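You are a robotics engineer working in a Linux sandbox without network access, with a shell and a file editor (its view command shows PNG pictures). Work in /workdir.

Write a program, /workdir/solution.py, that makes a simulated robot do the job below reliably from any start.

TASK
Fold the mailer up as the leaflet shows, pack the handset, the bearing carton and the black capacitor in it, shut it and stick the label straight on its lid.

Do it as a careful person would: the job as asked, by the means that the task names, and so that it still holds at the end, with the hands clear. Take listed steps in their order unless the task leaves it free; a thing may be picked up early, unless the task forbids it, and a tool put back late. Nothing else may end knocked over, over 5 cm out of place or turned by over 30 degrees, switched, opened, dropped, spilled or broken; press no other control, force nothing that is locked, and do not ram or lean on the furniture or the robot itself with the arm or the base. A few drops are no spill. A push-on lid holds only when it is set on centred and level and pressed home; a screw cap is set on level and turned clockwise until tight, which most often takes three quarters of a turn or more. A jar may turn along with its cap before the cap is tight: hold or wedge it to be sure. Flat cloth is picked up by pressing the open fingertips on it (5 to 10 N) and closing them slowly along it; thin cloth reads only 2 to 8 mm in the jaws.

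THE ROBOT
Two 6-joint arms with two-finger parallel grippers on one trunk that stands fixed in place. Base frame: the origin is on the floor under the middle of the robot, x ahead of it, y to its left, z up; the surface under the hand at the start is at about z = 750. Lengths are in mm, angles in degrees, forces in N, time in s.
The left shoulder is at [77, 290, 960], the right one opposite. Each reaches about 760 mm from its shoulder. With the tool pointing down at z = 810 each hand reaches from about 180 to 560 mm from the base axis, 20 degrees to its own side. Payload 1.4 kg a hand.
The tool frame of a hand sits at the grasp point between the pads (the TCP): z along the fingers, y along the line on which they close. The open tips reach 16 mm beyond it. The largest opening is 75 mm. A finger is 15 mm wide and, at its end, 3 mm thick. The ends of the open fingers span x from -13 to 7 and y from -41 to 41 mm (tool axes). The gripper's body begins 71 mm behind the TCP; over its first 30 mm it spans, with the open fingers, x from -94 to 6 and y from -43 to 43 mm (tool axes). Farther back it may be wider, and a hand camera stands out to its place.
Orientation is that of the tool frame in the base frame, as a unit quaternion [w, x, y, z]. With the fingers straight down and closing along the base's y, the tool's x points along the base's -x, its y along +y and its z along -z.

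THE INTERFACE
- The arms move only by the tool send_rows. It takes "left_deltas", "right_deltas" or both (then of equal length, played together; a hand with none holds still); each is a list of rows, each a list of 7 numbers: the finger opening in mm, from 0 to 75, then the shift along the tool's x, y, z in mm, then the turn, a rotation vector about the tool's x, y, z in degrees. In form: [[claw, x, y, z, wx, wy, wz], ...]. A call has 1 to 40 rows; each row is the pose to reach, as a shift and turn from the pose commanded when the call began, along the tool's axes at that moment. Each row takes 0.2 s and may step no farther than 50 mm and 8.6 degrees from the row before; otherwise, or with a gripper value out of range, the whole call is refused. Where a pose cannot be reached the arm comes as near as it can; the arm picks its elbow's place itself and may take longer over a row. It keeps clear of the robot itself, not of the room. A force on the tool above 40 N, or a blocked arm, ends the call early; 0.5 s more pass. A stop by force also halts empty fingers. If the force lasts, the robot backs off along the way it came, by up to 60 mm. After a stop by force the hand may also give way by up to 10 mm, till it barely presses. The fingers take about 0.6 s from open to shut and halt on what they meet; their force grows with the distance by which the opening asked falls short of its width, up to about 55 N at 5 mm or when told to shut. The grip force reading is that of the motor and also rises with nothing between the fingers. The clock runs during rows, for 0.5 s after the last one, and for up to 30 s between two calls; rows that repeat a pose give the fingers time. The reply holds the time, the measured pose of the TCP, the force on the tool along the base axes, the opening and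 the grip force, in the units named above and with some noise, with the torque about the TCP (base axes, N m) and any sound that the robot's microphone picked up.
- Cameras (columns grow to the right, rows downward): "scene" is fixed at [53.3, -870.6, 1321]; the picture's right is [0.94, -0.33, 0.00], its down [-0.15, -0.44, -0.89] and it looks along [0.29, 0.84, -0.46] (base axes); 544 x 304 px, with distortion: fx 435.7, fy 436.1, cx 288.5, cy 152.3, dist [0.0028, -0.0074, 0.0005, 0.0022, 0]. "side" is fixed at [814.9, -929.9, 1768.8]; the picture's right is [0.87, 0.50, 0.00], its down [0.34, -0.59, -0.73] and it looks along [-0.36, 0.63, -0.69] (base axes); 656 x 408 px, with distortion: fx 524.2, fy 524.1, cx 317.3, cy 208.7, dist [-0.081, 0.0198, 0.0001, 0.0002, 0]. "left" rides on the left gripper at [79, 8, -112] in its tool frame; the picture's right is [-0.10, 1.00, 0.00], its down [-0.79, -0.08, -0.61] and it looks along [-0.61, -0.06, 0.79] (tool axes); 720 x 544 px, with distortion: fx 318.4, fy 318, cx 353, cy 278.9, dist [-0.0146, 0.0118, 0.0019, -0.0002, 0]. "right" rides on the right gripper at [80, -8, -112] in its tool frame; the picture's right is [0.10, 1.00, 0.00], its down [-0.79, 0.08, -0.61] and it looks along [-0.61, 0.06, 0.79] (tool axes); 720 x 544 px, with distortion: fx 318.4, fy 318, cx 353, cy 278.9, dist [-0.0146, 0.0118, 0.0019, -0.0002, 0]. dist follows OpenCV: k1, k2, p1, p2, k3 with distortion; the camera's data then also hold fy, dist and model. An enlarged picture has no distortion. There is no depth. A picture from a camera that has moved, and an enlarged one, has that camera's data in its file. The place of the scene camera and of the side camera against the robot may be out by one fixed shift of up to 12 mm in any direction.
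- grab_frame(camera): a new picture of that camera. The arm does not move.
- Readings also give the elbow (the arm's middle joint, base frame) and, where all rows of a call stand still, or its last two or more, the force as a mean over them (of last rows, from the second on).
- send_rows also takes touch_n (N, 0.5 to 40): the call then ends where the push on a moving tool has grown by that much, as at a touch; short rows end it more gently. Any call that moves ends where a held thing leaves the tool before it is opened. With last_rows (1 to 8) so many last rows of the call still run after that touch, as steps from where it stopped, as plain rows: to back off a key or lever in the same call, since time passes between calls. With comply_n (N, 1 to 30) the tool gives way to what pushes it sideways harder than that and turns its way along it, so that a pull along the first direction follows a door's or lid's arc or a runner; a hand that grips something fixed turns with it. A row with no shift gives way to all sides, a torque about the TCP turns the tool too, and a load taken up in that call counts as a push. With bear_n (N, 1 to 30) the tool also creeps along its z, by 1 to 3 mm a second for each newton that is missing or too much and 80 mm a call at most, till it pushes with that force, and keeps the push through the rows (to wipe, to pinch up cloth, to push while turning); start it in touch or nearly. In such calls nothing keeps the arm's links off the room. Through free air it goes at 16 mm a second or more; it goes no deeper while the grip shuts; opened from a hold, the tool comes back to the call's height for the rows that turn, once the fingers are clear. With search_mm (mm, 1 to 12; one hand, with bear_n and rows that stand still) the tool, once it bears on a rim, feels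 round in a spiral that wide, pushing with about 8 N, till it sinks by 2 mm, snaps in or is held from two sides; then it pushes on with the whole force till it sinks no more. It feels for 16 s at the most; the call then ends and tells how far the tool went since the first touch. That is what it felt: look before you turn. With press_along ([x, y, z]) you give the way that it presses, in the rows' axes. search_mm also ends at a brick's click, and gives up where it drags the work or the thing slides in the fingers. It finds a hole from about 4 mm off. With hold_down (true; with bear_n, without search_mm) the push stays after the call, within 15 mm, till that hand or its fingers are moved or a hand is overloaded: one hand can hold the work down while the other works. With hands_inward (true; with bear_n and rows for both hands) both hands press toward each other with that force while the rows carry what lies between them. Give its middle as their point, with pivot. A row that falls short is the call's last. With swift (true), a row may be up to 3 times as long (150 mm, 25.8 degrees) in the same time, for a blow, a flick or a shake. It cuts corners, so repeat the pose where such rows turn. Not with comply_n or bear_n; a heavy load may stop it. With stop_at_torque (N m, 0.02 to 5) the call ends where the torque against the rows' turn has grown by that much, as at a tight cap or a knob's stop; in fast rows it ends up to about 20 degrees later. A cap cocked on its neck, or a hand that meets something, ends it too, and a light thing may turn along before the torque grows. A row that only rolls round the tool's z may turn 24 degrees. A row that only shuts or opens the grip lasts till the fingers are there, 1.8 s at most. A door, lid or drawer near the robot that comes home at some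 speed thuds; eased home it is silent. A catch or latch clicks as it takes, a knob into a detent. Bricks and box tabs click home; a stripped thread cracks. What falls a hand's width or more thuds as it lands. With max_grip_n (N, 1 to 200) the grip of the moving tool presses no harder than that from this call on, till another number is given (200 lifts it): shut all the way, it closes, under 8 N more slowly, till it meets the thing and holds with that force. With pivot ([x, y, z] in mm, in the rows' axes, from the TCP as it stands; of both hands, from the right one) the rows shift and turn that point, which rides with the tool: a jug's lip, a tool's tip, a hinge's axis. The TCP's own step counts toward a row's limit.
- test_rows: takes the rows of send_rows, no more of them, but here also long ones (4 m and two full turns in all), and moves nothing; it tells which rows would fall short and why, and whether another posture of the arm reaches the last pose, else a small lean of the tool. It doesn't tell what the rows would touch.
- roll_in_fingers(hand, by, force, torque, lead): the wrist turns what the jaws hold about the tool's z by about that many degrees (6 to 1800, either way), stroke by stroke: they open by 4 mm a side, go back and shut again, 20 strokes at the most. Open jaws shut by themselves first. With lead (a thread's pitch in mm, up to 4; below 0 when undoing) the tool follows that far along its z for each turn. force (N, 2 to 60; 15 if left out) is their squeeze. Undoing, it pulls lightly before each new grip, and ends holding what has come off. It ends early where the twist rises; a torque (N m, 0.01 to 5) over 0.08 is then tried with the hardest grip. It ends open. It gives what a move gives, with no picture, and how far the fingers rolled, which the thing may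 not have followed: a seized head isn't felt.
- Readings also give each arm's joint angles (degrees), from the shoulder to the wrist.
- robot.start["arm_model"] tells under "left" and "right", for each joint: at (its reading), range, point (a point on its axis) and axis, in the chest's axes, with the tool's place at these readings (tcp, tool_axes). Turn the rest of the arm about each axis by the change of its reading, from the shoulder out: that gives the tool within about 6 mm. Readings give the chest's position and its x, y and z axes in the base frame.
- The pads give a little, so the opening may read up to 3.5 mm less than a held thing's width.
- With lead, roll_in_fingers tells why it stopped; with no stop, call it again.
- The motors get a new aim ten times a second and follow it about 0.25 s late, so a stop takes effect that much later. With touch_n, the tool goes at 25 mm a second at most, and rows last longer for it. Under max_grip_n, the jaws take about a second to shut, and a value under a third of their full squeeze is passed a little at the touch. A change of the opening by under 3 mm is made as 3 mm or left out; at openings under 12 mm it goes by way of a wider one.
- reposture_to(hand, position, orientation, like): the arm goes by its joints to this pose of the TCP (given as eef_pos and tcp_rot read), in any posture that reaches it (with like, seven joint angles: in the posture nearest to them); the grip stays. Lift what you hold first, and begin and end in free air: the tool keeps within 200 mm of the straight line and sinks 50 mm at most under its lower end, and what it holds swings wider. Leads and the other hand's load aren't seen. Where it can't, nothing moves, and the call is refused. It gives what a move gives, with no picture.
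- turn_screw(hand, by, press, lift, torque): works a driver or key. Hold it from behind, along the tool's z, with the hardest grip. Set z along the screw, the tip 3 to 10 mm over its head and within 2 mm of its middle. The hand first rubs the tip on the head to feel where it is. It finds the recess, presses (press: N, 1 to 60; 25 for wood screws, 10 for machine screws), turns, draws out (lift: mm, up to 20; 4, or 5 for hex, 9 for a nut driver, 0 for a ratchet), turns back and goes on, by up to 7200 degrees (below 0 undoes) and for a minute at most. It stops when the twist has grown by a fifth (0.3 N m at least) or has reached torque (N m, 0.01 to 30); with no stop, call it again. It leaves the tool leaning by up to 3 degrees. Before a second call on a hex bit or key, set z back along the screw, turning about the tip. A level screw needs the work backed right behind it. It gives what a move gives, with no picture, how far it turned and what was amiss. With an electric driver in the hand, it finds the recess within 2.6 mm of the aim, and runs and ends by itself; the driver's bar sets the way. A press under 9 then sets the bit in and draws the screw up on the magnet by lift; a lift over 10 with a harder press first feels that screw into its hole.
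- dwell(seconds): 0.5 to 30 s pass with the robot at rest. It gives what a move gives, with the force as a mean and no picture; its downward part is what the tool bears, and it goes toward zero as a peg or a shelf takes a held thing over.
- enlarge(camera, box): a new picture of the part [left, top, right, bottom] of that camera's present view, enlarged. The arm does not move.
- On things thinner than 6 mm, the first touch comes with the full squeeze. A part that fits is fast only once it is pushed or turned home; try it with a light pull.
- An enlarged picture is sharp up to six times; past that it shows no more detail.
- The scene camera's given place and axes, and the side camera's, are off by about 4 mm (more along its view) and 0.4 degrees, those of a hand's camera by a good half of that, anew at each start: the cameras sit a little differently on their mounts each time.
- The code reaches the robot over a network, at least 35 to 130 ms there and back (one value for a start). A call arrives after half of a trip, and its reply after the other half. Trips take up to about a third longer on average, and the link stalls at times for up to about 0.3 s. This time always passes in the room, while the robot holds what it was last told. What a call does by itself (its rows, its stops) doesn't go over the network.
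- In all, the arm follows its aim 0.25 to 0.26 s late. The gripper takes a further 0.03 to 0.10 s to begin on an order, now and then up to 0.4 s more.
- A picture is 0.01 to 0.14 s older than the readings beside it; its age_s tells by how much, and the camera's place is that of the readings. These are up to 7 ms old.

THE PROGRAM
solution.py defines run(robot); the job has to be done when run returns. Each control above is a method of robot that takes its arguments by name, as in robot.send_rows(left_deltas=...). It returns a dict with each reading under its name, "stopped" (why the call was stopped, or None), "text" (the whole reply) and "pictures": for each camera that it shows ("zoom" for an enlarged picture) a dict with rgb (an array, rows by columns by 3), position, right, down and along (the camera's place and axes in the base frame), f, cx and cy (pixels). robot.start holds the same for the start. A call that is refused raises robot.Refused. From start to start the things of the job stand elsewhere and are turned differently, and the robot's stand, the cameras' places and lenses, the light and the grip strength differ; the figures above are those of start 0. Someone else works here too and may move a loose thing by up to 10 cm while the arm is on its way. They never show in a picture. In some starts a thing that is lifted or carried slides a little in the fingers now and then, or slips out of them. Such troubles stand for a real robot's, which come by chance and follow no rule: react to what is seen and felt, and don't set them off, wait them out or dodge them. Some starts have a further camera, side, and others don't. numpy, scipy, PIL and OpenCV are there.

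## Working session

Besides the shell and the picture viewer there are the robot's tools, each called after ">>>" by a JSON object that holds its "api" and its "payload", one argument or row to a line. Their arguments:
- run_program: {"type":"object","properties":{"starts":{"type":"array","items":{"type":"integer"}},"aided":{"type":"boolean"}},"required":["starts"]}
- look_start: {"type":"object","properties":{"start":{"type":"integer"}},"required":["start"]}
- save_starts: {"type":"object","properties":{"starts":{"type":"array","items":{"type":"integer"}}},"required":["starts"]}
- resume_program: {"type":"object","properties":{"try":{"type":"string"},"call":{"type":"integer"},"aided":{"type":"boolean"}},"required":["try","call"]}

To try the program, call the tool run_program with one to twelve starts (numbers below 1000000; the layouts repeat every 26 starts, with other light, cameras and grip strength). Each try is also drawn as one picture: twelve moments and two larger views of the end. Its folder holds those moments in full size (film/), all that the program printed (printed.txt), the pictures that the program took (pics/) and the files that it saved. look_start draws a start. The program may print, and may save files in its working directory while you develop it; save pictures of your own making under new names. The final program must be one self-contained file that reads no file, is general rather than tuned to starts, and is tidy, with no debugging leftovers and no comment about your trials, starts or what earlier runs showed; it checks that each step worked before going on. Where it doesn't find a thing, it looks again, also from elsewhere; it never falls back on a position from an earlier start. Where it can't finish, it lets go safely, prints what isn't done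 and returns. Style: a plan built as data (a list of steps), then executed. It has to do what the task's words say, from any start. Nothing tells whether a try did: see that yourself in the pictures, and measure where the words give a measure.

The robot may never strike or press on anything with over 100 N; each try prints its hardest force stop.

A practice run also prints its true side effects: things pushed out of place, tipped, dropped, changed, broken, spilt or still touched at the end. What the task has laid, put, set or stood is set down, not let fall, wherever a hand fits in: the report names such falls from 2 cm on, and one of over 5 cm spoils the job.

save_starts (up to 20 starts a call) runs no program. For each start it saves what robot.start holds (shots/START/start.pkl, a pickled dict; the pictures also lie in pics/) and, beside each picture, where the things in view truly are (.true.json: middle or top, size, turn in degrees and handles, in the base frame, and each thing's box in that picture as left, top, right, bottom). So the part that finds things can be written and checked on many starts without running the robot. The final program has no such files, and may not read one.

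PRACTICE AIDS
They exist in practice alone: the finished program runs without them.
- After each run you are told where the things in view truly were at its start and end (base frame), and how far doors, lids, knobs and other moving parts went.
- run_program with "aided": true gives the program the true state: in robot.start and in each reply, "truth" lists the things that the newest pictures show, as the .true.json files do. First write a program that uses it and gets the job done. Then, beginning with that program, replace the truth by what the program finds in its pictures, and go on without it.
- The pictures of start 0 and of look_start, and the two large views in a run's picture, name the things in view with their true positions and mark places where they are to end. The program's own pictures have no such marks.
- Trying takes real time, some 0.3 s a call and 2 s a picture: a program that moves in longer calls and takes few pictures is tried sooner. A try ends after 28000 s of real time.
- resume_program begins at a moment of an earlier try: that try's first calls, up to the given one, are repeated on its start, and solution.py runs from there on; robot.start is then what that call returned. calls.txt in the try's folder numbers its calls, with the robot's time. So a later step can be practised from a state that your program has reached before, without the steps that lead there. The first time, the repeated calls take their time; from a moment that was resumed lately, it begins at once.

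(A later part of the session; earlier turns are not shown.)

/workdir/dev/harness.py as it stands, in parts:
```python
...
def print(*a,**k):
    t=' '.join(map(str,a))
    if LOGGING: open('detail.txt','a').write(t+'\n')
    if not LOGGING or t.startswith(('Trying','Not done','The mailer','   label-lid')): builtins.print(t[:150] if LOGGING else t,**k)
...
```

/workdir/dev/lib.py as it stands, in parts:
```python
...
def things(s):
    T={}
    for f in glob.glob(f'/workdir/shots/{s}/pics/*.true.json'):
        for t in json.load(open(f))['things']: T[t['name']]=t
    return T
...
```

```bash
cd /workdir; cat sol/50_cell.py; cat dev/harness.py
```

```text
# ---------------------------------------------------------------------------- moving and looking

STAND = corners((-50, 172), (-430, 430), (812, 858))
SHELF = block_cloud((120, 172), (-430, 430), (812, 858), 16)    # the stand's front
MAST = np.array([30.0, 0.0])
SIGHT = unit((-0.35, 0, 0.94))      # the hand camera's clear line of sight, in the tool frame
FLAT_ON_BOARD = (8, 8, 0.3, 0.2, 0.2, 3)
HELD_DOWN = (4, 4, 0.5, 0.5, 0.5, 2.5)
RANDOM = np.random.default_rng(0)
HELD_UP = 18                        # fingertips that fall so far short have met something unforeseen


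class Cell:
    """The robot, and what it knows of the things before it."""

    def __init__(self, robot):
        self.robot = robot
        self.arms = {hand: Arm(hand) for hand in HANDS}
        self.mailer = None
        self.items = {}
        self.label = None
        self.label_grip = None          # how the right hand holds the label, while it does
        self.labelled = False
        self.edge = None
        self.end = 400.0                # the board reaches at least this far to the left
        self.unseen = block_cloud((200, 700), (-600, 500), (LABEL_Z, LABEL_Z), 25)
        self.fixed = {name: picture for name, picture in robot.start['pictures'].items() if name not in HANDS}
        self.corrections = {}
        self.clicks = 0
        self.clicked = set()            # the sides on which tabs were heard to click into the floor
        self.working = 'left'           # the hand that moved last
        self.note(robot.start)
        for hand, arm in self.arms.items():
            arm.command, arm.goal = read_pose(robot.start, hand), arm.joints
            arm.mount = inv(arm.command) @ camera_pose(robot.start['pictures'][hand])

    def note(self, reply):
        self.clicks += str(reply.get('heard')).count('click')
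        for hand, arm in self.arms.items():
            if hand + '_eef_pos' in reply:
                arm.joints = inverse(hand, read_pose(reply, hand))
                arm.width = reply[hand + '_gripper_width']
                arm.force = np.array(reply[hand + '_ft_force'])
        return reply

    # -- room

    def obstacles(self, hand, mailer=None, without=()):
        """Points on everything that this hand must keep clear of."""
        clouds = [(mailer or self.mailer).cloud(without), self.unseen]
        if 'other hand' not in without:
            clouds.append(self.arms[OTHER[hand]].cloud())
        for name, T in self.items.items():
            if name not in without:
                length, width, height = ITEMS[name][0]
                clouds.append(apply(T, block_cloud((-length / 2, length / 2), (-width / 2, width / 2), (0, height), 9)))
        if self.label is not None:
            clouds.append(apply(self.label, block_cloud(*FEEDER, 12)))
            if 'label' not in without:
                clouds.append(apply(self.label, block_cloud((-50, 50), (-50, 50), (0, 0), 10)))
        return np.vstack(clouds)

    def room(self, hand, q, points, opening=None, touching=False):
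        """How far a hand is from the points, the board, the walls and the robot's stand, up to 30 mm.

        A hand that is to touch something is granted the more, the nearer to its fingertips.
        """
        arm = self.arms[hand]
        frames, shape = arm.frames(q), arm.shape(opening)
        reach = (arm.opening if opening is None else opening) / 2

        def grant(local):
            away = np.linalg.norm(np.c_[local[:, 0] - TIP[0], abs(local[:, 1]) - reach, local[:, 2] - TIP[2]], axis=1)
            return (14 - 0.3 * away).clip(0, None) if touching else 0

        vertices = apply(frames[-1], shape.vertices)
        spheres = link_spheres(frames)
        heights = vertices[:, 2] - BOARD_Z
        rooms = [shape.clearance(frames[-1], points, grant), link_clearance(spheres, points),
                 (heights + grant(shape.vertices) * (heights > -0.5) - 14 * touching * (heights <= -0.5)).min(),
                 self.end + WALL_GAP - max(vertices[:, 1].max(), spheres[:, 1].max() + 40)]
        if vertices[:, 0].min() < 215:
            rooms += [shape.clearance(frames[-1], SHELF), shape.clearance(forward(hand, q), SHELF),
                      np.linalg.norm(vertices[:, :2] - MAST, axis=1).min() - 70,
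                      np.linalg.norm(spheres[:, :2] - MAST, axis=1).min() - 110]
        if self.edge is not None:
            rooms.append((self.edge + BOARD_DEPTH + 0.4 * (vertices[:, 2] - BOARD_Z) - vertices[:, 0]).min())
        return min(rooms)

    def cost(self, hand, T, points, opening, force, other):
        """What speaks against a working pose: little room, little reach, and a command near the other arm's."""
        arm = self.arms[hand]
        q = arm.readings_for(T)
        margin = joint_margin(q)
        room = self.room(hand, q, points, opening, touching=True) if margin > 3 else -np.inf
        if room < -3:
            return np.inf
        sent = link_frames(hand, q + arm.lead_for(T, force) if force.any() else q)
        between = min(arm.shape(opening).clearance(sent[-1], other), link_clearance(link_spheres(sent), other))
        lacks = np.clip([16 - room, 5 - room, 14 - margin, 26 - between], 0, None)
        return lacks ** 2 @ (1 / 6, 3, 1 / 10, 1 / 16) + SIGN[hand] * T[1, 2]

    def refusal(self, hand, poses, forces):
        """The number of the first of these poses that the robot would not go to, or None."""
        arm = self.arms[hand]
        try:
            way = np.array([arm.goal, *self.route(hand, arm.readings_for(poses[0]), self.arms[OTHER[hand]].cloud(), tries=120)])
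        except Trouble:
            return 0
        path = [*np.array([np.interp(np.linspace(0, len(way) - 1, 21), range(len(way)), joint) for joint in way.T]).T[1:],
                *(arm.readings_for(T) + arm.lead_for(T, force) for T, force in zip(poses, forces))]
        rows = np.array([arm.row_to(forward(hand, within_range(q)), 0) for q in path])
        for before, vector in zip(rows[:, 4:], rows[1:, 4:]):
            if before @ vector < -90 ** 2:
                vector -= 360 * unit(vector)
        short = re.search(r'row (\d+): the arm would meet', self.robot.test_rows(**{hand + '_deltas': rows.tolist()})['text'])
        return short and max(0, int(short[1]) - 21)

    def choose(self, hand, options, place, scenes, opening=0, change=None, penalties=0.0, forces=None, steady=2):
        """The tool poses, one for each scene of obstacles, that leave most room and reach.

        place(option, k) gives an option's pose in scene k, or None. The same option serves throughout,
        unless change gives the costs of going from one to another after the steady first ones. With the
        forces that the fingertips will push with, the robot is asked whether it can do so beside the other arm.
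        """
        costs = np.array(np.broadcast_to(penalties, (len(scenes), len(options))), float)
        other = NOTHING if forces is None else self.arms[OTHER[hand]].sent_cloud()
        pushes = np.broadcast_to(ZERO if forces is None else forces, (len(scenes), 3))
        poses = {}
        for _ in range(25):
            total, choices = np.zeros(len(options)), []
            for k, (points, jaws) in enumerate(zip(scenes, np.broadcast_to(opening, len(scenes)))):
                if change is None or k < steady:
                    choices.append(range(len(options)))
                else:
                    ways = total[:, None] + change
                    choices.append(ways.argmin(0))
                    total = ways.min(0)
                for i in np.flatnonzero(np.isfinite(total + costs[k])):
                    if (k, i) not in poses:
                        T = poses[k, i] = place(options[i], k)
                        costs[k, i] += np.inf if T is None else self.cost(hand, T, points, jaws, pushes[k], other)
                total += costs[k]
            if not np.isfinite(total.min()):
                break
            picks = [total.argmin()]
            for choice in choices[:0:-1]:
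                picks.insert(0, choice[picks[0]])
            chosen = [poses[pick] for pick in enumerate(picks)]
            refused = None if forces is None else self.refusal(hand, chosen, pushes)
            if refused is None:
                return chosen
            for (k, i), T in poses.items():
                if k == refused and T is not None and np.linalg.norm(apply(T, WRIST) - apply(chosen[k], WRIST)) < 30:
                    costs[k, i] = np.inf
        raise Trouble(f'the {hand} hand has no room for its work')

    def route(self, hand, goal, points, wanted=12, tries=700):
        """A path of joint readings from where the arm was sent last to a goal, round the obstacles.

        From the little room that there may be at either end, it must widen at a rate.
        """
        arm = self.arms[hand]
        start = arm.goal
        room = lambda q: self.room(hand, q, points)
        ends = [(apply(arm.tool(q), TIP), min(wanted, room(q) - 1)) for q in (start, goal)]

        def free(a, b, rate):
            count = int(max(abs(b - a) * (1, 1, 0.8, 0.6, 0.4, 0.25)) / 1.2) + 1
            for k in sorted(range(1, count + 1), key=lambda k: -(k & -k)):
                q = a + (b - a) * k / count
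                tip = apply(arm.tool(q), TIP)
                if room(q) < min([wanted] + [least + rate * np.linalg.norm(tip - end) for end, least in ends]):
                    return False
            return True

        if free(start, goal, 0.1):
            return [goal]
        trees = [[[start]], [[goal]]]
        for attempt in range(tries):
            grown, facing = trees[attempt % 2], trees[1 - attempt % 2]
            branch = grown[RANDOM.integers(len(grown)) if attempt > 20 else 0]
            rate, spread, stride = max(0.025, 15 / (150 + attempt)), min(4 + attempt / 10, 12), RANDOM.uniform(0.2, 1)
            T = arm.tool(branch[-1])
            outward = unit(UP - T[:3, 2] + (0, 0.4 * SIGN[hand], 0))
            shift = stride * (outward * RANDOM.uniform(20, 150) + RANDOM.normal(0, 4 * spread, 3))
            q = arm.readings_for(pose(shift) @ T @ pose(rotation=turn(stride * RANDOM.normal(0, spread, 3))))
            if joint_margin(q) > 3 and free(branch[-1], q, rate):
                grown.append(branch + [q])
                for far in sorted(facing, key=lambda path: len(path) * 20 + abs(path[-1] - q).sum())[:3]:
                    if free(q, far[-1], rate):
                        path = grown[-1] + far[::-1]
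                        return (path[::-1] if attempt % 2 else path)[1:]
        raise Trouble(f'the {hand} hand finds no way to {np.round(arm.tool(goal)[:3, 3])}')

    # -- motion

    def commands_for(self, hand, path, speed):
        """The poses to command along a path of (joint readings, lead), and the time at each."""
        arm = self.arms[hand]
        poses = [arm.command]
        for point in path:
            length, angle = gap(forward(hand, arm.goal), forward(hand, point[0]))
            for q, lead in np.linspace((arm.goal, arm.lead), point, int(max(length / 12, angle / 3)) + 2)[1:]:
                arm.heading = np.where(abs(q - arm.goal) > 0.05, np.sign(q - arm.goal), arm.heading)
                arm.goal, arm.lead = q, lead
                poses.append(forward(hand, within_range(q + lead + 0.7 * FRICTION * arm.heading)))
        gaps = np.array([gap(a, b) for a, b in zip(poses, poses[1:])])
        return poses, np.r_[0, np.cumsum(np.maximum(gaps[:, 0] / speed, gaps[:, 1] / min(speed / 2, 40)) + 1e-6)]

    def drive(self, paths, speed=60, wait=0, opening=None, **options):
        """Send hands together along paths of joint readings, at a speed in mm/s; the jaws go evenly to an opening."""
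        self.working = next(iter(paths))
        before = {hand: (arm.lead, arm.opening) for hand, arm in self.arms.items()}
        commands = {hand: self.commands_for(hand, path, speed) for hand, path in paths.items()}
        strides = np.ones(int(np.ceil(max(clock[-1] for _, clock in commands.values()) / 0.2)) + (speed > 80))
        strides[[0, -1]] = 0.5 if speed > 80 else 1
        progress = np.r_[np.cumsum(strides) / strides.sum(), np.ones(round(wait / 0.2))]
        rows, jaws, count = {}, {}, len(progress)
        for hand, (poses, clock) in commands.items():
            places = np.interp(progress * clock[-1], clock, np.arange(len(poses)))
            rows[hand] = [blend(poses[k], poses[k + 1], p - k) for p in places for k in [min(int(p), len(poses) - 2)]]
            arm = self.arms[hand]
            jaws[hand] = np.interp(progress, (0, 1), (arm.opening, arm.opening if opening is None else opening))
            arm.opening = jaws[hand][-1]
        first = 0
        while first < count:
            last = min([count, first + 40] + [k for hand, poses in rows.items() for k in range(first, count)
                                              if gap(self.arms[hand].command, poses[k])[1] > 165])
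            deltas = {hand + '_deltas': list(map(self.arms[hand].row_to, poses[first:last], jaws[hand][first:last]))
                      for hand, poses in rows.items()}
            verdict = self.robot.test_rows(**deltas)['text']
            if 'every row' not in verdict:
                for hand in rows:
                    arm = self.arms[hand]
                    arm.lead, arm.opening = before[hand]
                    arm.goal = inverse(hand, arm.command) - arm.lead
                raise OutOfReach(verdict[:300])
            reply = self.note(self.robot.send_rows(**deltas, **options))
            for hand, poses in rows.items():
                self.arms[hand].command = poses[last - 1]
                self.arms[hand].adrift |= f'{hand} hand out of reach' in reply['text']
            first = last
            if reply['stopped']:
                for hand, arm in self.arms.items():
                    arm.command, arm.goal, arm.lead = read_pose(reply, hand), arm.joints, np.zeros(6)
                raise (Slip if 'held thing' in reply['stopped'] else Trouble)(reply['stopped'])
        return reply

    def path_through(self, hand, poses, forces=None):
        """Straight lines through true poses; the command leads by what makes the fingertips push with the forces."""
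        arm = self.arms[hand]
        path, last, lead = [], arm.target(), arm.lead
        for k, T in enumerate(poses):
            before = lead
            if forces is not None:
                lead = arm.lead_for(T, np.broadcast_to(forces, (len(poses), 3))[k])
            length, angle = gap(last, T)
            shares = np.linspace(0, 1, int(max(length / 15, angle / 5)) + 2)[1:]
            path += [(arm.readings_for(blend(last, T, share)), before + share * (lead - before)) for share in shares]
            last = T
        return path

    def glide(self, hand, poses, forces=None, speed=60, wait=0, **options):
        """Go in straight lines; where the robot will not lead the hand as far as the forces ask, push less."""
        for share in (1, 0.8, 0.6) if np.any(forces) else ():
            with suppress(OutOfReach):
                return self.drive({hand: self.path_through(hand, poses, share * np.array(forces))}, speed, wait, **options)
        least = None if forces is None else 0.4 * np.array(forces)
        return self.drive({hand: self.path_through(hand, poses, least)}, speed, wait, **options)

    def wait(self, seconds):
        self.note(self.robot.dwell(seconds=seconds))

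    def miss(self, hand):
        """From where the fingertips are to where they were sent."""
        arm = self.arms[hand]
        return apply(arm.target(), TIP) - arm.tip()

    def settle(self, hand, within=1.0, tries=2):
        """Command beyond the goal by what the soft joints fall short."""
        arm = self.arms[hand]
        for _ in range(tries):
            miss = np.linalg.norm(self.miss(hand))
            if miss < within:
                break
            if miss > HELD_UP:
                raise Trouble(f'the {hand} hand is held up by something')
            self.drive({hand: [(arm.goal, arm.lead + arm.goal - arm.joints)]})

    def push_force(self, hand, direction):
        """The force along a direction that it takes to make up what the fingertips fall short."""
        torques = joint_torques(hand, self.arms[hand].goal, direction)
        return self.miss(hand) @ direction / (1000 * (torques ** 2 / STIFFNESS).sum())

    def grip(self, hand, opening, force=200, wait=0.6):
        arm = self.arms[hand]
        arm.opening = opening
        self.drive({hand: [(arm.goal, arm.lead)]}, wait=wait, max_grip_n=force)
        return arm.width

    def travel(self, hand, T, opening=None, speed=200, without=()):
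        """Go through free air to a pose; the fingers take their opening on the way."""
        arm = self.arms[hand]
        final = arm.opening if opening is None else opening
        widest = max(arm.opening, final)
        for wanted in (12, 20, 28):
            try:
                arm.opening = widest
                path = self.route(hand, arm.readings_for(T), self.obstacles(hand, without=without), wanted)
                arm.opening = final
                self.drive({hand: [(q, np.zeros(6)) for q in path]}, speed)
                break
            except OutOfReach:
                if wanted == 28:
                    raise
        if arm.adrift:
            arm.command, arm.adrift = forward(hand, arm.joints + FRICTION * arm.heading), False
            self.drive({hand: [(arm.goal, arm.lead)]})

    def touches(self, hand, within=14):
        tip = apply(self.arms[hand].target(), TIP)
        return np.linalg.norm(self.mailer.cloud() - tip, axis=1).min() < within

    def pinches(self, hand):
        return self.arms[hand].opening == 0 and self.arms[hand].width > 0.6

    def approach(self, hand, T, opening=None, **options):
        """Go up to the mailer and, unless the other hand holds it, make sure that it is still there."""
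        self.travel(hand, T, opening, **options)
        if not self.touches(OTHER[hand]):
            believed = self.mailer
            self.look([hand], floor_doubt=(10, 10, 0.3, 0.2, 0.2, 4))
            if np.greater(gap(believed.floor, self.mailer.floor), (9, 5)).any():
                raise Trouble('the mailer has moved')
            self.mailer = believed

    # -- sight

    def view(self, camera):
        """A new picture with the robot left out of it; a fixed camera is enlarged on the mailer."""
        if camera in HANDS:
            picture = self.note(self.robot.grab_frame(camera=camera))['pictures'][camera]
            strain = abs(self.arms[camera].lead).max()      # a hand that presses is bent more than its readings tell
            view = View(picture, self.arms[camera].camera(), (1 + 0.4 * strain, 0.2 + 0.1 * strain))
        else:
            whole = View(self.fixed[camera])
            pixels = whole.project(self.mailer.cloud())
            half = whole.size * min(0.5, ((np.ptp(pixels, axis=0) / 2 + 22) / whole.size).max())
            middle = ((pixels.min(0) + pixels.max(0)) / 2).clip(half, whole.size - half)
            box = [float(v) for v in (*(middle - half), *(middle + half))]
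            picture = self.note(self.robot.enlarge(camera=camera, box=box))['pictures']['zoom']
            view = View(picture, self.corrections.get(camera, np.eye(4)) @ camera_pose(picture), (1.0, 0.08))
            view.hide([STAND] if self.label is None else [STAND, apply(self.label, corners(*FEEDER))])
        for hand, arm in self.arms.items():
            frames = arm.frames(arm.joints)
            view.hide([apply(frames[-1], part) for part in arm.shape(arm.width).parts])
            if hand != camera:
                joints = [F[:3, 3] for F in frames[:5]] + [link_spheres(frames)[0]]
                ball = corners((-36, 36), (-36, 36), (-36, 36))
                view.hide([np.vstack([ball + a, ball + b]) for a, b in zip(joints[1:], joints[2:])])
        return view

    def vantage(self, hand, target, distance=260, heading=None, lean=20, mailer=None, beside=NOTHING):
        """The nearest pose from which a hand's camera looks at a target, leaning about so."""
        arm = self.arms[hand]
        points = np.vstack([self.obstacles(hand, mailer), beside])
        wish = aim(-40 * SIGN[hand] if heading is None else heading, lean, 0)[:, 2]
        options = []
        for h, l, s in product(range(-180, 180, 30), (0, 15, 30, 45, 60), range(-180, 180, 30)):
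            R = aim(h, l, s)
            off = np.degrees(np.arccos(min(1, R @ SIGHT @ wish)))
            if off < 35 and (l or not h):
                for far in (distance, distance + 50):
                    q = arm.readings_for(at(target - far * R @ SIGHT, R, arm.mount[:3, 3]))
                    options.append((2 * off + 0.4 * (far - distance) + 0.5 * abs(q - arm.goal).max(), q))
        for _, q in sorted(options, key=lambda option: option[0]):
            if joint_margin(q) > 4 and self.room(hand, q, points) > 22:
                return arm.tool(q)
        raise Trouble(f'the {hand} hand cannot look at {np.round(target)}')

    def look(self, cameras, angle_doubt=None, floor_doubt=FLAT_ON_BOARD):
        """Measure the mailer anew; angle_doubt names the creases that may have moved."""
        views = [self.view(camera) for camera in (*cameras, *self.corrections)]
        believed = self.mailer.level() if floor_doubt[2] <= 1 else self.mailer
        mailer, share = track_mailer(views, believed, floor_doubt, angle_doubt or {})
        if share < 0.35:
            raise Trouble('the mailer is not where it should be')
        self.mailer = mailer


# ======== dev harness
final_run=run
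import pickle, time, traceback, glob, os
np.set_printoptions(precision=1, suppress=True, linewidth=220)
import builtins
def print(*a,**k):
    t=' '.join(map(str,a))
    if LOGGING: open('detail.txt','a').write(t+'\n')
    if not LOGGING or t.startswith(('Trying','Not done','The mailer','   label-lid')): builtins.print(t[:150] if LOGGING else t,**k)
LOGGING=False
class Spy:
    def __init__(s, robot, n=0):
        s._r=robot; s.start=robot.start; s.Refused=robot.Refused; s.n=n; s.truth=robot.start.get('truth'); s.clock=0; s.pic=None; s.log=[]
    def __getattr__(s, name):
        f=getattr(s._r,name)
        def call(**k):
            r=f(**k); s.n+=1
            if r.get('truth') is not None: s.truth=r['truth']
            s.clock=r.get('clock',s.clock)
            for t in r.get('truth') or []:
                if t['name'] in ('mailer','label',*ITEMS):
                    p=np.array(t['centre']); o=s.__dict__.setdefault('last',{}).get(t['name'],p); s.last[t['name']]=p
                    if np.linalg.norm(p-o)>12: print('   MOVED',s.n,t['name'],o,'->',p,'yaw',t['yaw'],'tilt',t['tilt'])
            if r.get('pictures'): s.pic=list(r['pictures'].values())[0]
            for key in r:
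                if 'sound' in key or 'heard' in key: print('   SOUND',s.n,key,r[key])
            if name=='test_rows' and 'every row' not in r['text']: print('   VERDICT',s.n,r['text'][:200].replace('\n',' '))
            if name=='send_rows':
                t=r['text'].split('clock')[0].strip()
                if t or r['stopped']: print('   TEXT',s.n,r['stopped'],t[:400])
                for l in r['text'].split('\n'):
                    if 'out of reach' in l or 'leant' in l: print('   REACH',s.n,l[:220])
                s.log.append((s.n,{a:b for a,b in r.items() if a not in('pictures',)}))
            return r
        return call
def state_of(cell):
    d=dict(cell.__dict__); d.pop('robot'); d['arms']={h:dict(a.__dict__) for h,a in cell.arms.items()}
    d['mailer']=None if cell.mailer is None else (cell.mailer.floor,cell.mailer.angles); return d
def restore(cell,d):
    d=dict(d); arms={}; d.setdefault('clicks',0); d.setdefault('clicked',set()); d.setdefault('working','left'); d.setdefault('end',400. if d['label'] is None else d['label'][1,3]+760); d.setdefault('labelled',False); d.setdefault('label_grip',None)
    for h,a in d['arms'].items(): arms[h]=Arm(h); arms[h].__dict__.update(a)
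    d['arms']=arms; d['mailer']=d['mailer'] and Mailer(*d['mailer']); cell.__dict__.update(d)
TNAME={'front wall':'front','back wall':'back','lid':'lid','tuck flap':'tuck'}
def true_state(cell):
    fl=None; ang={}
    for t in cell.robot.truth or []:
        n=t['name']
        if n=='mailer': fl=(np.array(t['centre']),t['yaw']+90,t['tilt'])
        elif n.startswith('mailer ') and 'now' in t:
            k=n[7:]; k=TNAME.get(k,k).replace(' outer wall',' outer').replace(' inner wall',' inner').replace(' wall top',' top').replace(' lid wing',' wing'); ang[k]=t['now']
    return fl,ang
def short(n): return ''.join(w[0] for w in n.split()).upper() if ' ' in n else n
def report(cell,tag=''):
    m=cell.mailer; fl,ang=true_state(cell); s='   [%d t%.0f %s]'%(cell.robot.n,cell.robot.clock,tag)
    if m is not None:
        s+=' M %s yaw %.1f'%(m.floor[:3,3],m.yaw())
        if fl is not None:
            W=getattr(cell,'to_world',np.eye(4)); s+=' (true %s %.0f tilt %s)'%(apply(W,fl[0]),wrap(fl[1]+yaw_of(W)),fl[2])
        s+=' '+' '.join('%s %.0f/%s'%(short(n),m.angles.get(n,-999),'%.0f'%ang[n] if n in ang else '?') for n in list(CREASES)+[k for k in ang if k not in CREASES] if (abs(m.angles.get(n,9))>2.5 or abs(ang.get(n,0))>2.5) and not (m.angles['left inner']>45 and m.angles['right inner']>45 and not cell.items.get('handset',np.eye(4))[2,3]<762.5 and n.split()[-1] in ('ear','outer','top','inner')))
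    print(s)
def tipinfo(cell,h,tag=''):
    a=cell.arms[h]; print('   [%d %s] %s tip(m) %s miss %s F %s w %.1f'%(cell.robot.n,tag,h[0],apply(inv(cell.mailer.floor),a.tip()),cell.miss(h),a.force,a.width))
_view=Cell.view
def spy_view(cell,camera,*a):
    v=_view(cell,camera,*a)
    if isinstance(cell.robot,Spy):
        st=state_of(cell); st.pop('fixed')
        pickle.dump(dict(pic=cell.robot.pic,camera=v.camera,clear=np.packbits(v.clear),name=camera,state=st,truth=cell.robot.truth),open('v%04d.pkl'%cell.robot.n,'wb'))
    return v
Cell.view=spy_view
def snap(cell,tag='',cams=('scene','side')):
    if not cams: cell.robot.grab_frame(camera='scene')
    for c in cams:
        if c in HANDS or c in cell.fixed: cell.view(c)
    report(cell,tag)
def run(robot):
    global PLAN, recover, ATTEMPTS, LOGGING
    LOGGING=True
    k0=0; flat=[(i,st) for i,S in enumerate(PLAN) for st in S.steps]; ATTEMPTS=TRIES
    if RESUME:
        run_,k0=RESUME; ck=pickle.load(open(glob.glob('/workdir/runs/%s/ck%02d.pkl'%(run_,k0))[0],'rb'))
        cell=Cell.__new__(Cell); restore(cell,ck['state']); cell.robot=Spy(robot,ck['n'])
    else: cell=Cell(Spy(robot))
    class Stop(BaseException): pass
    skip=[k0]
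    def wrapped(k,action):
        def go(cell,*args):
            if k<skip[0]: return
            skip[0]=0
            if not os.path.exists('ck%02d.pkl'%k): pickle.dump(dict(state=state_of(cell),n=cell.robot.n),open('ck%02d.pkl'%k,'wb'))
            if k==STOP: raise Stop
            t=time.time(); c=time.process_time(); n=cell.robot.n; print('== %d %s %s (call %d)'%(k,action.__name__,' '.join(getattr(a,'__name__',a) for a in args),cell.robot.n))
            try: action(cell,*args)
            except Exception as e:
                print('FAILED',repr(e),[f.name+':'+str(f.lineno) for f in traceback.extract_tb(e.__traceback__)][1:])
                for h in HANDS: cell.mailer and tipinfo(cell,h)
                try: snap(cell,'fail',('scene','side','left','right'))
                except Exception as e2: print(repr(e2))
                raise
            finally: pickle.dump(cell.robot.log,open('log.pkl','wb'))
            if action is calibrate_arms:
                fl,_=true_state(cell)
                if fl is not None: cell.to_world=cell.mailer.floor@inv(lying(fl[0][0],fl[0][1],fl[1]))
            if cell.robot.n>n and action is not park: report(cell,'real %.0f cpu %.0f'%(time.time()-t,time.process_time()-c))
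        return go
    PLAN=[S._replace(steps=[(wrapped(k,st[0]),*st[1:]) for k,(j,st) in enumerate(flat) if j==i]) for i,S in enumerate(PLAN) if i>=flat[k0][0]]
    _recover=recover
    def recover(cell,creases):
        try: _recover(cell,creases)
        except Exception as e:
            print('RECOVERY FAILED',repr(e),[f.name+':'+str(f.lineno) for f in traceback.extract_tb(e.__traceback__)][1:]); raise
        finally: report(cell,'recovered')
    globals()['Cell']=lambda r:cell
    try: final_run(cell.robot)
    except Stop: pass
    snap(cell,'end',('side',))
    T={t['name']:t for t in cell.robot.truth or []}
    if 'label' in T and 'mailer lid' in T and hasattr(cell,'to_world'):
        t=T['label']; y=T['mailer']['yaw']+90 if 'mailer' in T else cell.mailer.yaw()-yaw_of(cell.to_world)
        print('   label-lid',rz(-y)@(np.subtract(t['centre'],T['mailer lid']['centre'])),'yaw %.0f'%wrap(t['yaw']+90-y,90),'tilt',t['tilt'])
_commands_for=Cell.commands_for
def spy_commands(cell,hand,path,speed):
    worst=min(path,key=lambda p:joint_margin(p[0]+p[1]))
    if joint_margin(worst[0]+worst[1])<-0.5 and isinstance(cell.robot,Spy):
        print('   CLIPPED',cell.robot.n,hand,'%.1f'%joint_margin(worst[0]+worst[1]),'q',worst[0],'lead',worst[1],[f.name for f in traceback.extract_stack()][-7:-3])
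    return _commands_for(cell,hand,path,speed)
Cell.commands_for=spy_commands
```

```bash
cd /workdir; cat > dev/e66.py <<'E'
exec(open('/workdir/dev/lib.py').read())
import os
ss=sorted(int(s) for s in os.listdir('shots'))
print(ss)
for s in ss:
    if s>25 and s<400: continue
    T=things(s)
    g=lambda n:(np.round(T[n].get('middle',T[n].get('top')))[:2].tolist(),T[n].get('turn')) if n in T else None
    print(s,s%26,'board',g('packing board'),'mailer',g('mailer'),'H',g('handset'),'B',g('bearing carton'),'C',g('black capacitor'),'F',g('label feeder'))
print(T['packing board'])
E
python3 dev/e66.py
```

```text
[0, 1, 2, 3, 4, 5, 6, 7, 8, 9, 10, 11, 12, 13, 14, 15, 16, 17, 18, 19, 20, 21, 22, 23, 24, 25, 200, 201, 202, 203, 204, 205, 206, 207, 208, 209, 210, 211, 212, 213, 214, 215, 216, 217, 218, 219, 220, 221, 222, 223, 224, 225, 226, 227, 228, 229, 230, 231, 232, 233, 234, 235, 236, 237, 238, 239, 240, 241, 242, 243, 244, 245, 246, 247, 248, 249, 250, 251, 252, 253, 254, 255, 256, 257, 258, 259, 423, 428]AttributeError: 'NoneType' object has no attribute 'rint'

The above exception was the direct cause of the following exception:

Traceback (most recent call last):
  File "/workdir/dev/e66.py", line 9, in <module>
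    print(s,s%26,'board',g('packing board'),'mailer',g('mailer'),'H',g('handset'),'B',g('bearing carton'),'C',g('black capacitor'),'F',g('label feeder'))
                                                     ~^^^^^^^^^^
  File "/workdir/dev/e66.py", line 8, in <lambda>
    g=lambda n:(np.round(T[n].get('middle',T[n].get('top')))[:2].tolist(),T[n].get('turn')) if n in T else None
                ~~~~~~~~^^^^^^^^^^^^^^^^^^^^^^^^^^^^^^^^^^^^
TypeError: loop of ufunc does not support argument 0 of type NoneType which has no callable rint method
```

```bash
cd /workdir; sed -i "s/T\[n\].get('middle',T\[n\].get('top'))/T[n]['centre']/; s/T\[n\].get('turn')/T[n].get('yaw')/" dev/e66.py; python3 dev/e66.py | tail -n +2; cat dev/dry.py | head -120
```

```text
0 0 board None mailer ([337.0, -90.0], -90.0) H ([257.0, 289.0], 30.0) B ([340.0, 298.0], -171.0) C ([414.0, 258.0], 12.0) F None
1 1 board None mailer ([387.0, -48.0], -90.0) H ([478.0, 202.0], -55.0) B ([275.0, 178.0], 119.0) C ([408.0, 295.0], 101.0) F ([460.0, -368.0], -90.0)
2 2 board None mailer ([437.0, 60.0], -90.0) H ([535.0, 362.0], 74.0) B ([411.0, 329.0], -4.0) C ([346.0, 245.0], -116.0) F None
3 3 board None mailer ([337.0, -40.0], -90.0) H ([355.0, 317.0], -95.0) B ([239.0, 178.0], 86.0) C ([239.0, 320.0], -56.0) F ([410.0, -360.0], -90.0)
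4 4 board None mailer ([437.0, 10.0], -90.0) H ([420.0, 396.0], -44.0) B ([320.0, 214.0], 106.0) C ([486.0, 304.0], -36.0) F None
5 5 board None mailer ([387.0, -90.0], -90.0) H ([264.0, 234.0], -167.0) B ([278.0, 113.0], 102.0) C ([389.0, 250.0], 103.0) F None
6 6 board None mailer ([387.0, 60.0], -90.0) H ([479.0, 408.0], -83.0) B ([259.0, 366.0], -27.0) C ([326.0, 442.0], 18.0) F ([460.0, -260.0], -90.0)
7 7 board None mailer ([324.0, -119.0], -74.0) H ([429.0, 160.0], -55.0) B ([404.0, 250.0], -71.0) C ([237.0, 289.0], 93.0) F None
8 8 board None mailer ([437.0, -40.0], -90.0) H ([471.0, 241.0], -63.0) B ([366.0, 227.0], -124.0) C ([369.0, 316.0], -37.0) F None
9 9 board None mailer ([487.0, 10.0], -90.0) H ([569.0, 306.0], -87.0) B ([369.0, 386.0], 125.0) C ([472.0, 387.0], -39.0) F ([560.0, -310.0], -90.0)
10 10 board None mailer ([465.0, -100.0], -54.0) H ([456.0, 294.0], -12.0) B ([353.0, 157.0], -61.0) C ([438.0, 197.0], -100.0) F ([510.0, -410.0], -90.0)
11 11 board ([419.0, 60.0], -90.0) mailer ([337.0, 60.0], -90.0) H ([429.0, 310.0], -55.0) B ([250.0, 394.0], -24.0) C ([382.0, 426.0], 103.0) F None
12 12 board ([469.0, -140.0], -90.0) mailer ([468.0, -72.0], -161.0) H ([482.0, 153.0], 61.0) B ([261.0, 174.0], 91.0) C ([294.0, 61.0], -172.0) F None
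13 13 board ([469.0, -40.0], -90.0) mailer ([387.0, -40.0], -90.0) H ([440.0, 227.0], -10.0) B ([280.0, 280.0], 50.0) C ([284.0, 148.0], 138.0) F None
14 14 board None mailer ([437.0, 10.0], -90.0) H ([478.0, 259.0], -87.0) B ([455.0, 382.0], 52.0) C ([354.0, 382.0], 125.0) F ([510.0, -310.0], -90.0)
15 15 board None mailer ([387.0, -40.0], -90.0) H ([304.0, 232.0], 106.0) B ([451.0, 298.0], -87.0) C ([283.0, 326.0], 129.0) F None
16 16 board ([469.0, -40.0], -90.0) mailer ([387.0, -40.0], -90.0) H ([330.0, 334.0], -56.0) B ([475.0, 218.0], 87.0) C ([490.0, 286.0], 67.0) F None
17 17 board ([469.0, 10.0], -90.0) mailer ([387.0, 10.0], -90.0) H ([431.0, 287.0], 3.0) B ([259.0, 199.0], -111.0) C ([472.0, 187.0], -180.0) F ([460.0, -310.0], -90.0)
18 18 board None mailer ([387.0, 10.0], -90.0) H ([479.0, 260.0], -55.0) B ([272.0, 365.0], 15.0) C ([281.0, 225.0], 5.0) F None
19 19 board None mailer ([437.0, -90.0], -90.0) H ([433.0, 202.0], -135.0) B ([314.0, 151.0], -101.0) C ([448.0, 286.0], -33.0) F None
20 20 board ([469.0, -140.0], -90.0) mailer ([396.0, -135.0], -63.0) H ([462.0, 212.0], 5.0) B ([319.0, 127.0], 109.0) C ([275.0, 238.0], 3.0) F None
21 21 board None mailer ([387.0, 10.0], -90.0) H ([487.0, 332.0], -6.0) B ([299.0, 359.0], -77.0) C ([472.0, 244.0], 176.0) F None
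22 22 board None mailer ([487.0, 10.0], -90.0) H ([495.0, 398.0], 19.0) B ([465.0, 266.0], -137.0) C ([544.0, 308.0], -45.0) F ([560.0, -310.0], -90.0)
23 23 board ([469.0, 10.0], -90.0) mailer ([460.0, -66.0], -25.0) H ([388.0, 289.0], 39.0) B ([275.0, 390.0], -13.0) C ([477.0, 346.0], 121.0) F ([460.0, -310.0], -90.0)
24 24 board None mailer ([487.0, 10.0], -90.0) H ([548.0, 301.0], 175.0) B ([364.0, 267.0], 134.0) C ([411.0, 388.0], -117.0) F ([560.0, -310.0], -90.0)
25 25 board None mailer ([437.0, 10.0], -90.0) H ([527.0, 304.0], -57.0) B ([377.0, 380.0], 77.0) C ([337.0, 230.0], -14.0) F ([510.0, -310.0], -90.0)
423 7 board ([419.0, -90.0], -90.0) mailer ([324.0, -119.0], -74.0) H ([429.0, 160.0], -55.0) B ([404.0, 250.0], -71.0) C ([237.0, 290.0], 93.0) F None
428 12 board ([469.0, -140.0], -90.0) mailer ([468.0, -72.0], -161.0) H ([482.0, 153.0], 61.0) B ([261.0, 174.0], 91.0) C ([294.0, 62.0], -171.0) F None
{'name': 'packing board', 'centre': [469.0, -140.0, 756.0], 'size': [880.0, 440.0, 12.0], 'yaw': -90.0, 'tilt': 0, 'foot_top_z': [750.0, 762.0], 'box': [-24, 30, 549, 413]}
# dry.py first_step last_step layouts...   kinematic dry run without physics or pictures
exec(open('/workdir/dev/lib.py').read())
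_layout,_P=pickle.load(open('/workdir/dev/sph9.pkl','rb'))
_X=np.array([(x,sg*y,z,r) for (l,kind),(x,y,z,r) in zip(_layout,_P) for sg in ((1,-1) if kind else (0,))]); _L=np.array([l if l<6 or sg>0 else 7 for l,kind in _layout for sg in ((1,-1) if kind else (0,))])
def arm_gap(P,w):
    C=[]
    for h in HANDS:
        F=list(link_frames(h,inverse(h,P[h]))); sg=SIGN[h]; M=np.diag([1,sg,1,1.]); A=np.array([f@M for f in F+[F[5]@pose((0,sg*w[h]/2,0)),F[5]@pose((0,-sg*w[h]/2,0))]])
        C.append(np.einsum('sij,sj->si',A[_L,:3],np.c_[_X[:,:3],np.ones(len(_X))]))
    return (np.linalg.norm(C[0][:,None]-C[1],axis=2)-_X[:,3][:,None]-_X[:,3]).min()
class Fake:
    Refused=KeyError
    n=0; clock=0; truth=None
    def __init__(s,st): s.start=st; s.T={h:rpose(st,h) for h in HANDS}; s.w={h:75 for h in HANDS}
    def reply(s):
        r={'stopped':None,'text':'','heard':'click'}
        for h in HANDS:
            q=Rotation.from_matrix(s.T[h][:3,:3]).as_quat(); r[h+'_eef_pos']=s.T[h][:3,3]; r[h+'_tcp_rot']=q[[3,0,1,2]]; r[h+'_gripper_width']=s.w[h]; r[h+'_ft_force']=[0,0,0]
        return r
    def test_rows(s,**k):
        n=len(next(iter(k.values())))
        for i in range(n):
            P={h:s.T[h]@pose(k[h+'_deltas'][i][1:4],turn(k[h+'_deltas'][i][4:7])) if h+'_deltas' in k else s.T[h] for h in HANDS}
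            w={h:k[h+'_deltas'][i][0] if h+'_deltas' in k else s.w[h] for h in HANDS}
            if arm_gap(P,w)<0: s.refusals+=1; return {'text':'falls short: row %d: the arm would meet the other arm'%(i+1)}
        return {'text':'every row'}
    refusals=0
    def dwell(s,seconds): s.clock+=seconds; return s.reply()
    def send_rows(s,**k):
        s.n+=1
        for h in HANDS:
            if h+'_deltas' in k:
                rows=k[h+'_deltas']; P=[np.eye(4)]+[pose(d[1:4],turn(d[4:7])) for d in rows]
                g=np.array([gap(a,b) for a,b in zip(P,P[1:])]); assert (g.max(0)<(50,8.6)).all(),g
                s.T[h]=s.T[h]@P[-1]; n=len(rows)
                s.w[h]=rows[-1][0] or (1.5 if k.get('max_grip_n',0)>=15 or s.w[h]==1.5 else 0)
        s.clock+=.2*n+.7
        return s.reply()
def fake_cell(s):
    T=things(s); c=Cell(Fake(start(s))); M=T['mailer']; c.mailer=Mailer(lying(*M['centre'][:2],M['yaw']+90)); L=T['label']['centre']
    c.label=pose(L); c.edge=L[0]-178.; c.end=L[1]+760.; c.unseen=np.zeros((0,3))
    c.items={n:pose((*T[n]['centre'][:2],BOARD_Z),rz(T[n]['yaw']+(90 if n=='handset' else 0))) for n in ITEMS}
    if SEED:
        f=sorted(glob.glob('/workdir/runs/07[67]_start*/ck03.pkl')); A=pickle.load(open(f[RNG.integers(len(f))],'rb'))['state']['arms']
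        for h in HANDS: c.arms[h].errors=A[h]['errors']
        c.mailer=c.mailer.moved(pose((*RNG.normal(0,4,2),0))); c.edge+=RNG.normal(0,3); c.end-=RNG.uniform(0,25)
    for h in ('right','left'): park(c,h)
    return c
SEED=int(os.environ.get('SEED',0)); RNG=np.random.default_rng(SEED)
def look(s,cams,ad=None,floor_doubt=FLAT_ON_BOARD):
    if not SEED: return
    import inspect
    who=inspect.stack()[1].function; m=s.mailer; N=RNG.normal
    if who=='approach': return
    amp={'look_at_flat_blank':(2.5,1),'raise_back_wall':(5,2.5),'raise_front_wall':(3,1.5),'roll_side':(2,1),'shift_box':(2.5,1.5),'release_box':(2,1),'carry_blank':(3,1.5)}.get(who,(.7,.3))
    d=N(0,amp[0],2); a=N(0,amp[1])
    if who=='raise_back_wall': d+=(7,0); a+=3.5
    m=m.moved(pose((*d,0))@about(m.floor[:3,3],rz(a)))
    if who=='tip_blank': m=m.moved(about((s.edge,0,BOARD_Z),ry(N(0,2))))
    if who=='carry_blank': m=m.folded({'front':m.angles['front']+N(-2,2.5)})
    if who=='raise_back_wall': m=m.folded({'back':86+N(0,2),'lid':abs(4+N(0,2)),'left wing':abs(N(8,6))})
    if who=='fold_over':
        p=[n for n in ad if ad[n]==14][0]; m=m.folded({p:m.angles[p]+N(-1.5,2)})
        if p=='left back ear': m=m.folded({'back':m.angles['back']-abs(N(0,6))})
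    s.mailer=m
Cell.look=look
snap=tipinfo=report=lab=lambda *a,**k:0
Cell.view=lambda s,c:None
refind_block=lambda v,size,T,*a:(T,1)
match_solid=lambda *a:1
spot_item=spot_label=lambda *a,**k:True
label_offset=lambda *a:np.eye(4)
_lib=look_into_box
def look_into_box(c,n):
    import inspect
    _lib(c,n)
_aside=set_aside
def set_aside(c,n,*a):
    p=c.items[n][:2,3]; _aside(c,n,*a); print('    aside',n,bool(a),p,c.items[n][:2,3],round(yaw_of(c.items[n])))
_bs=back_swing
def back_swing(c,m,a,end,*r):
    import inspect
    try: return _bs(c,m,a,end,*r)
    except Trouble:
        if inspect.stack()[2].function=='first_way': print('    no back swing to',end)
        raise
_print=print
def print(*a,**k):
    if a and not str(a[0]).startswith(('      push','   seen')): _print(*a,**k)
_grip=Cell.grip
def grip(s,hand,opening,force=200,wait=0.6):
    w=_grip(s,hand,opening,force,wait)
    if force==ITEM_GRIP: return ITEMS[min(s.items,key=lambda n:np.linalg.norm(s.items[n][:3,3]-s.arms[hand].tip()))][0][1]-1
    return max(w,1.5)
Cell.grip=grip
_note=Cell.note
def note(s,r):
    _note(s,r)
    for a in s.arms.values():
        if getattr(a,'goal',None) is not None: a.joints=a.goal
    return r
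Cell.note=note
Cell.miss=lambda s,h:np.zeros(3)
def describe(T,M=None):
    z=T[:3,2]; lean=np.degrees(np.arccos(-z[2])); hd=np.degrees(np.arctan2(z[1],z[0])) if lean>1 else 0
    return 'h%.0f l%.0f s%.0f'%(hd,lean,yaw_of(pose(rotation=aim(hd,lean,0).T@T[:3,:3]))*-1)
_choose=Cell.choose; SHOTS=[]
def choose(s,hand,options,place,scenes,opening=0,change=None,penalties=0.,forces=None,steady=2):
    k=dict(change=change,penalties=penalties,forces=forces,steady=steady)
    a=s.arms[hand]; O=np.broadcast_to(opening,len(scenes))
    try: P=_choose(s,hand,options,place,scenes,opening,**k)
    except Trouble:
        if VERBOSE:
            pen=np.broadcast_to(k.get('penalties',0.),(len(scenes),len(options)))
            for j,c in enumerate(scenes):
                Ts=[T for i,o in enumerate(options) if np.isfinite(pen[j,i]) for T in [place(o,j)] if T is not None]
                R=[(s.room(hand,q,c,O[j],True),joint_margin(q),T) for T in Ts for q in [a.readings_for(T)] if joint_margin(q)>3]; R.sort(key=lambda r:-r[0])
                print('      scene',j,'allowed',len(Ts),'reach',len(R),'room',sum(r[0]>3 for r in R),['%s r%.0f m%.0f'%(describe(r[2]),r[0],r[1]) for r in R[:4]])
        raise
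    if VERBOSE:
```

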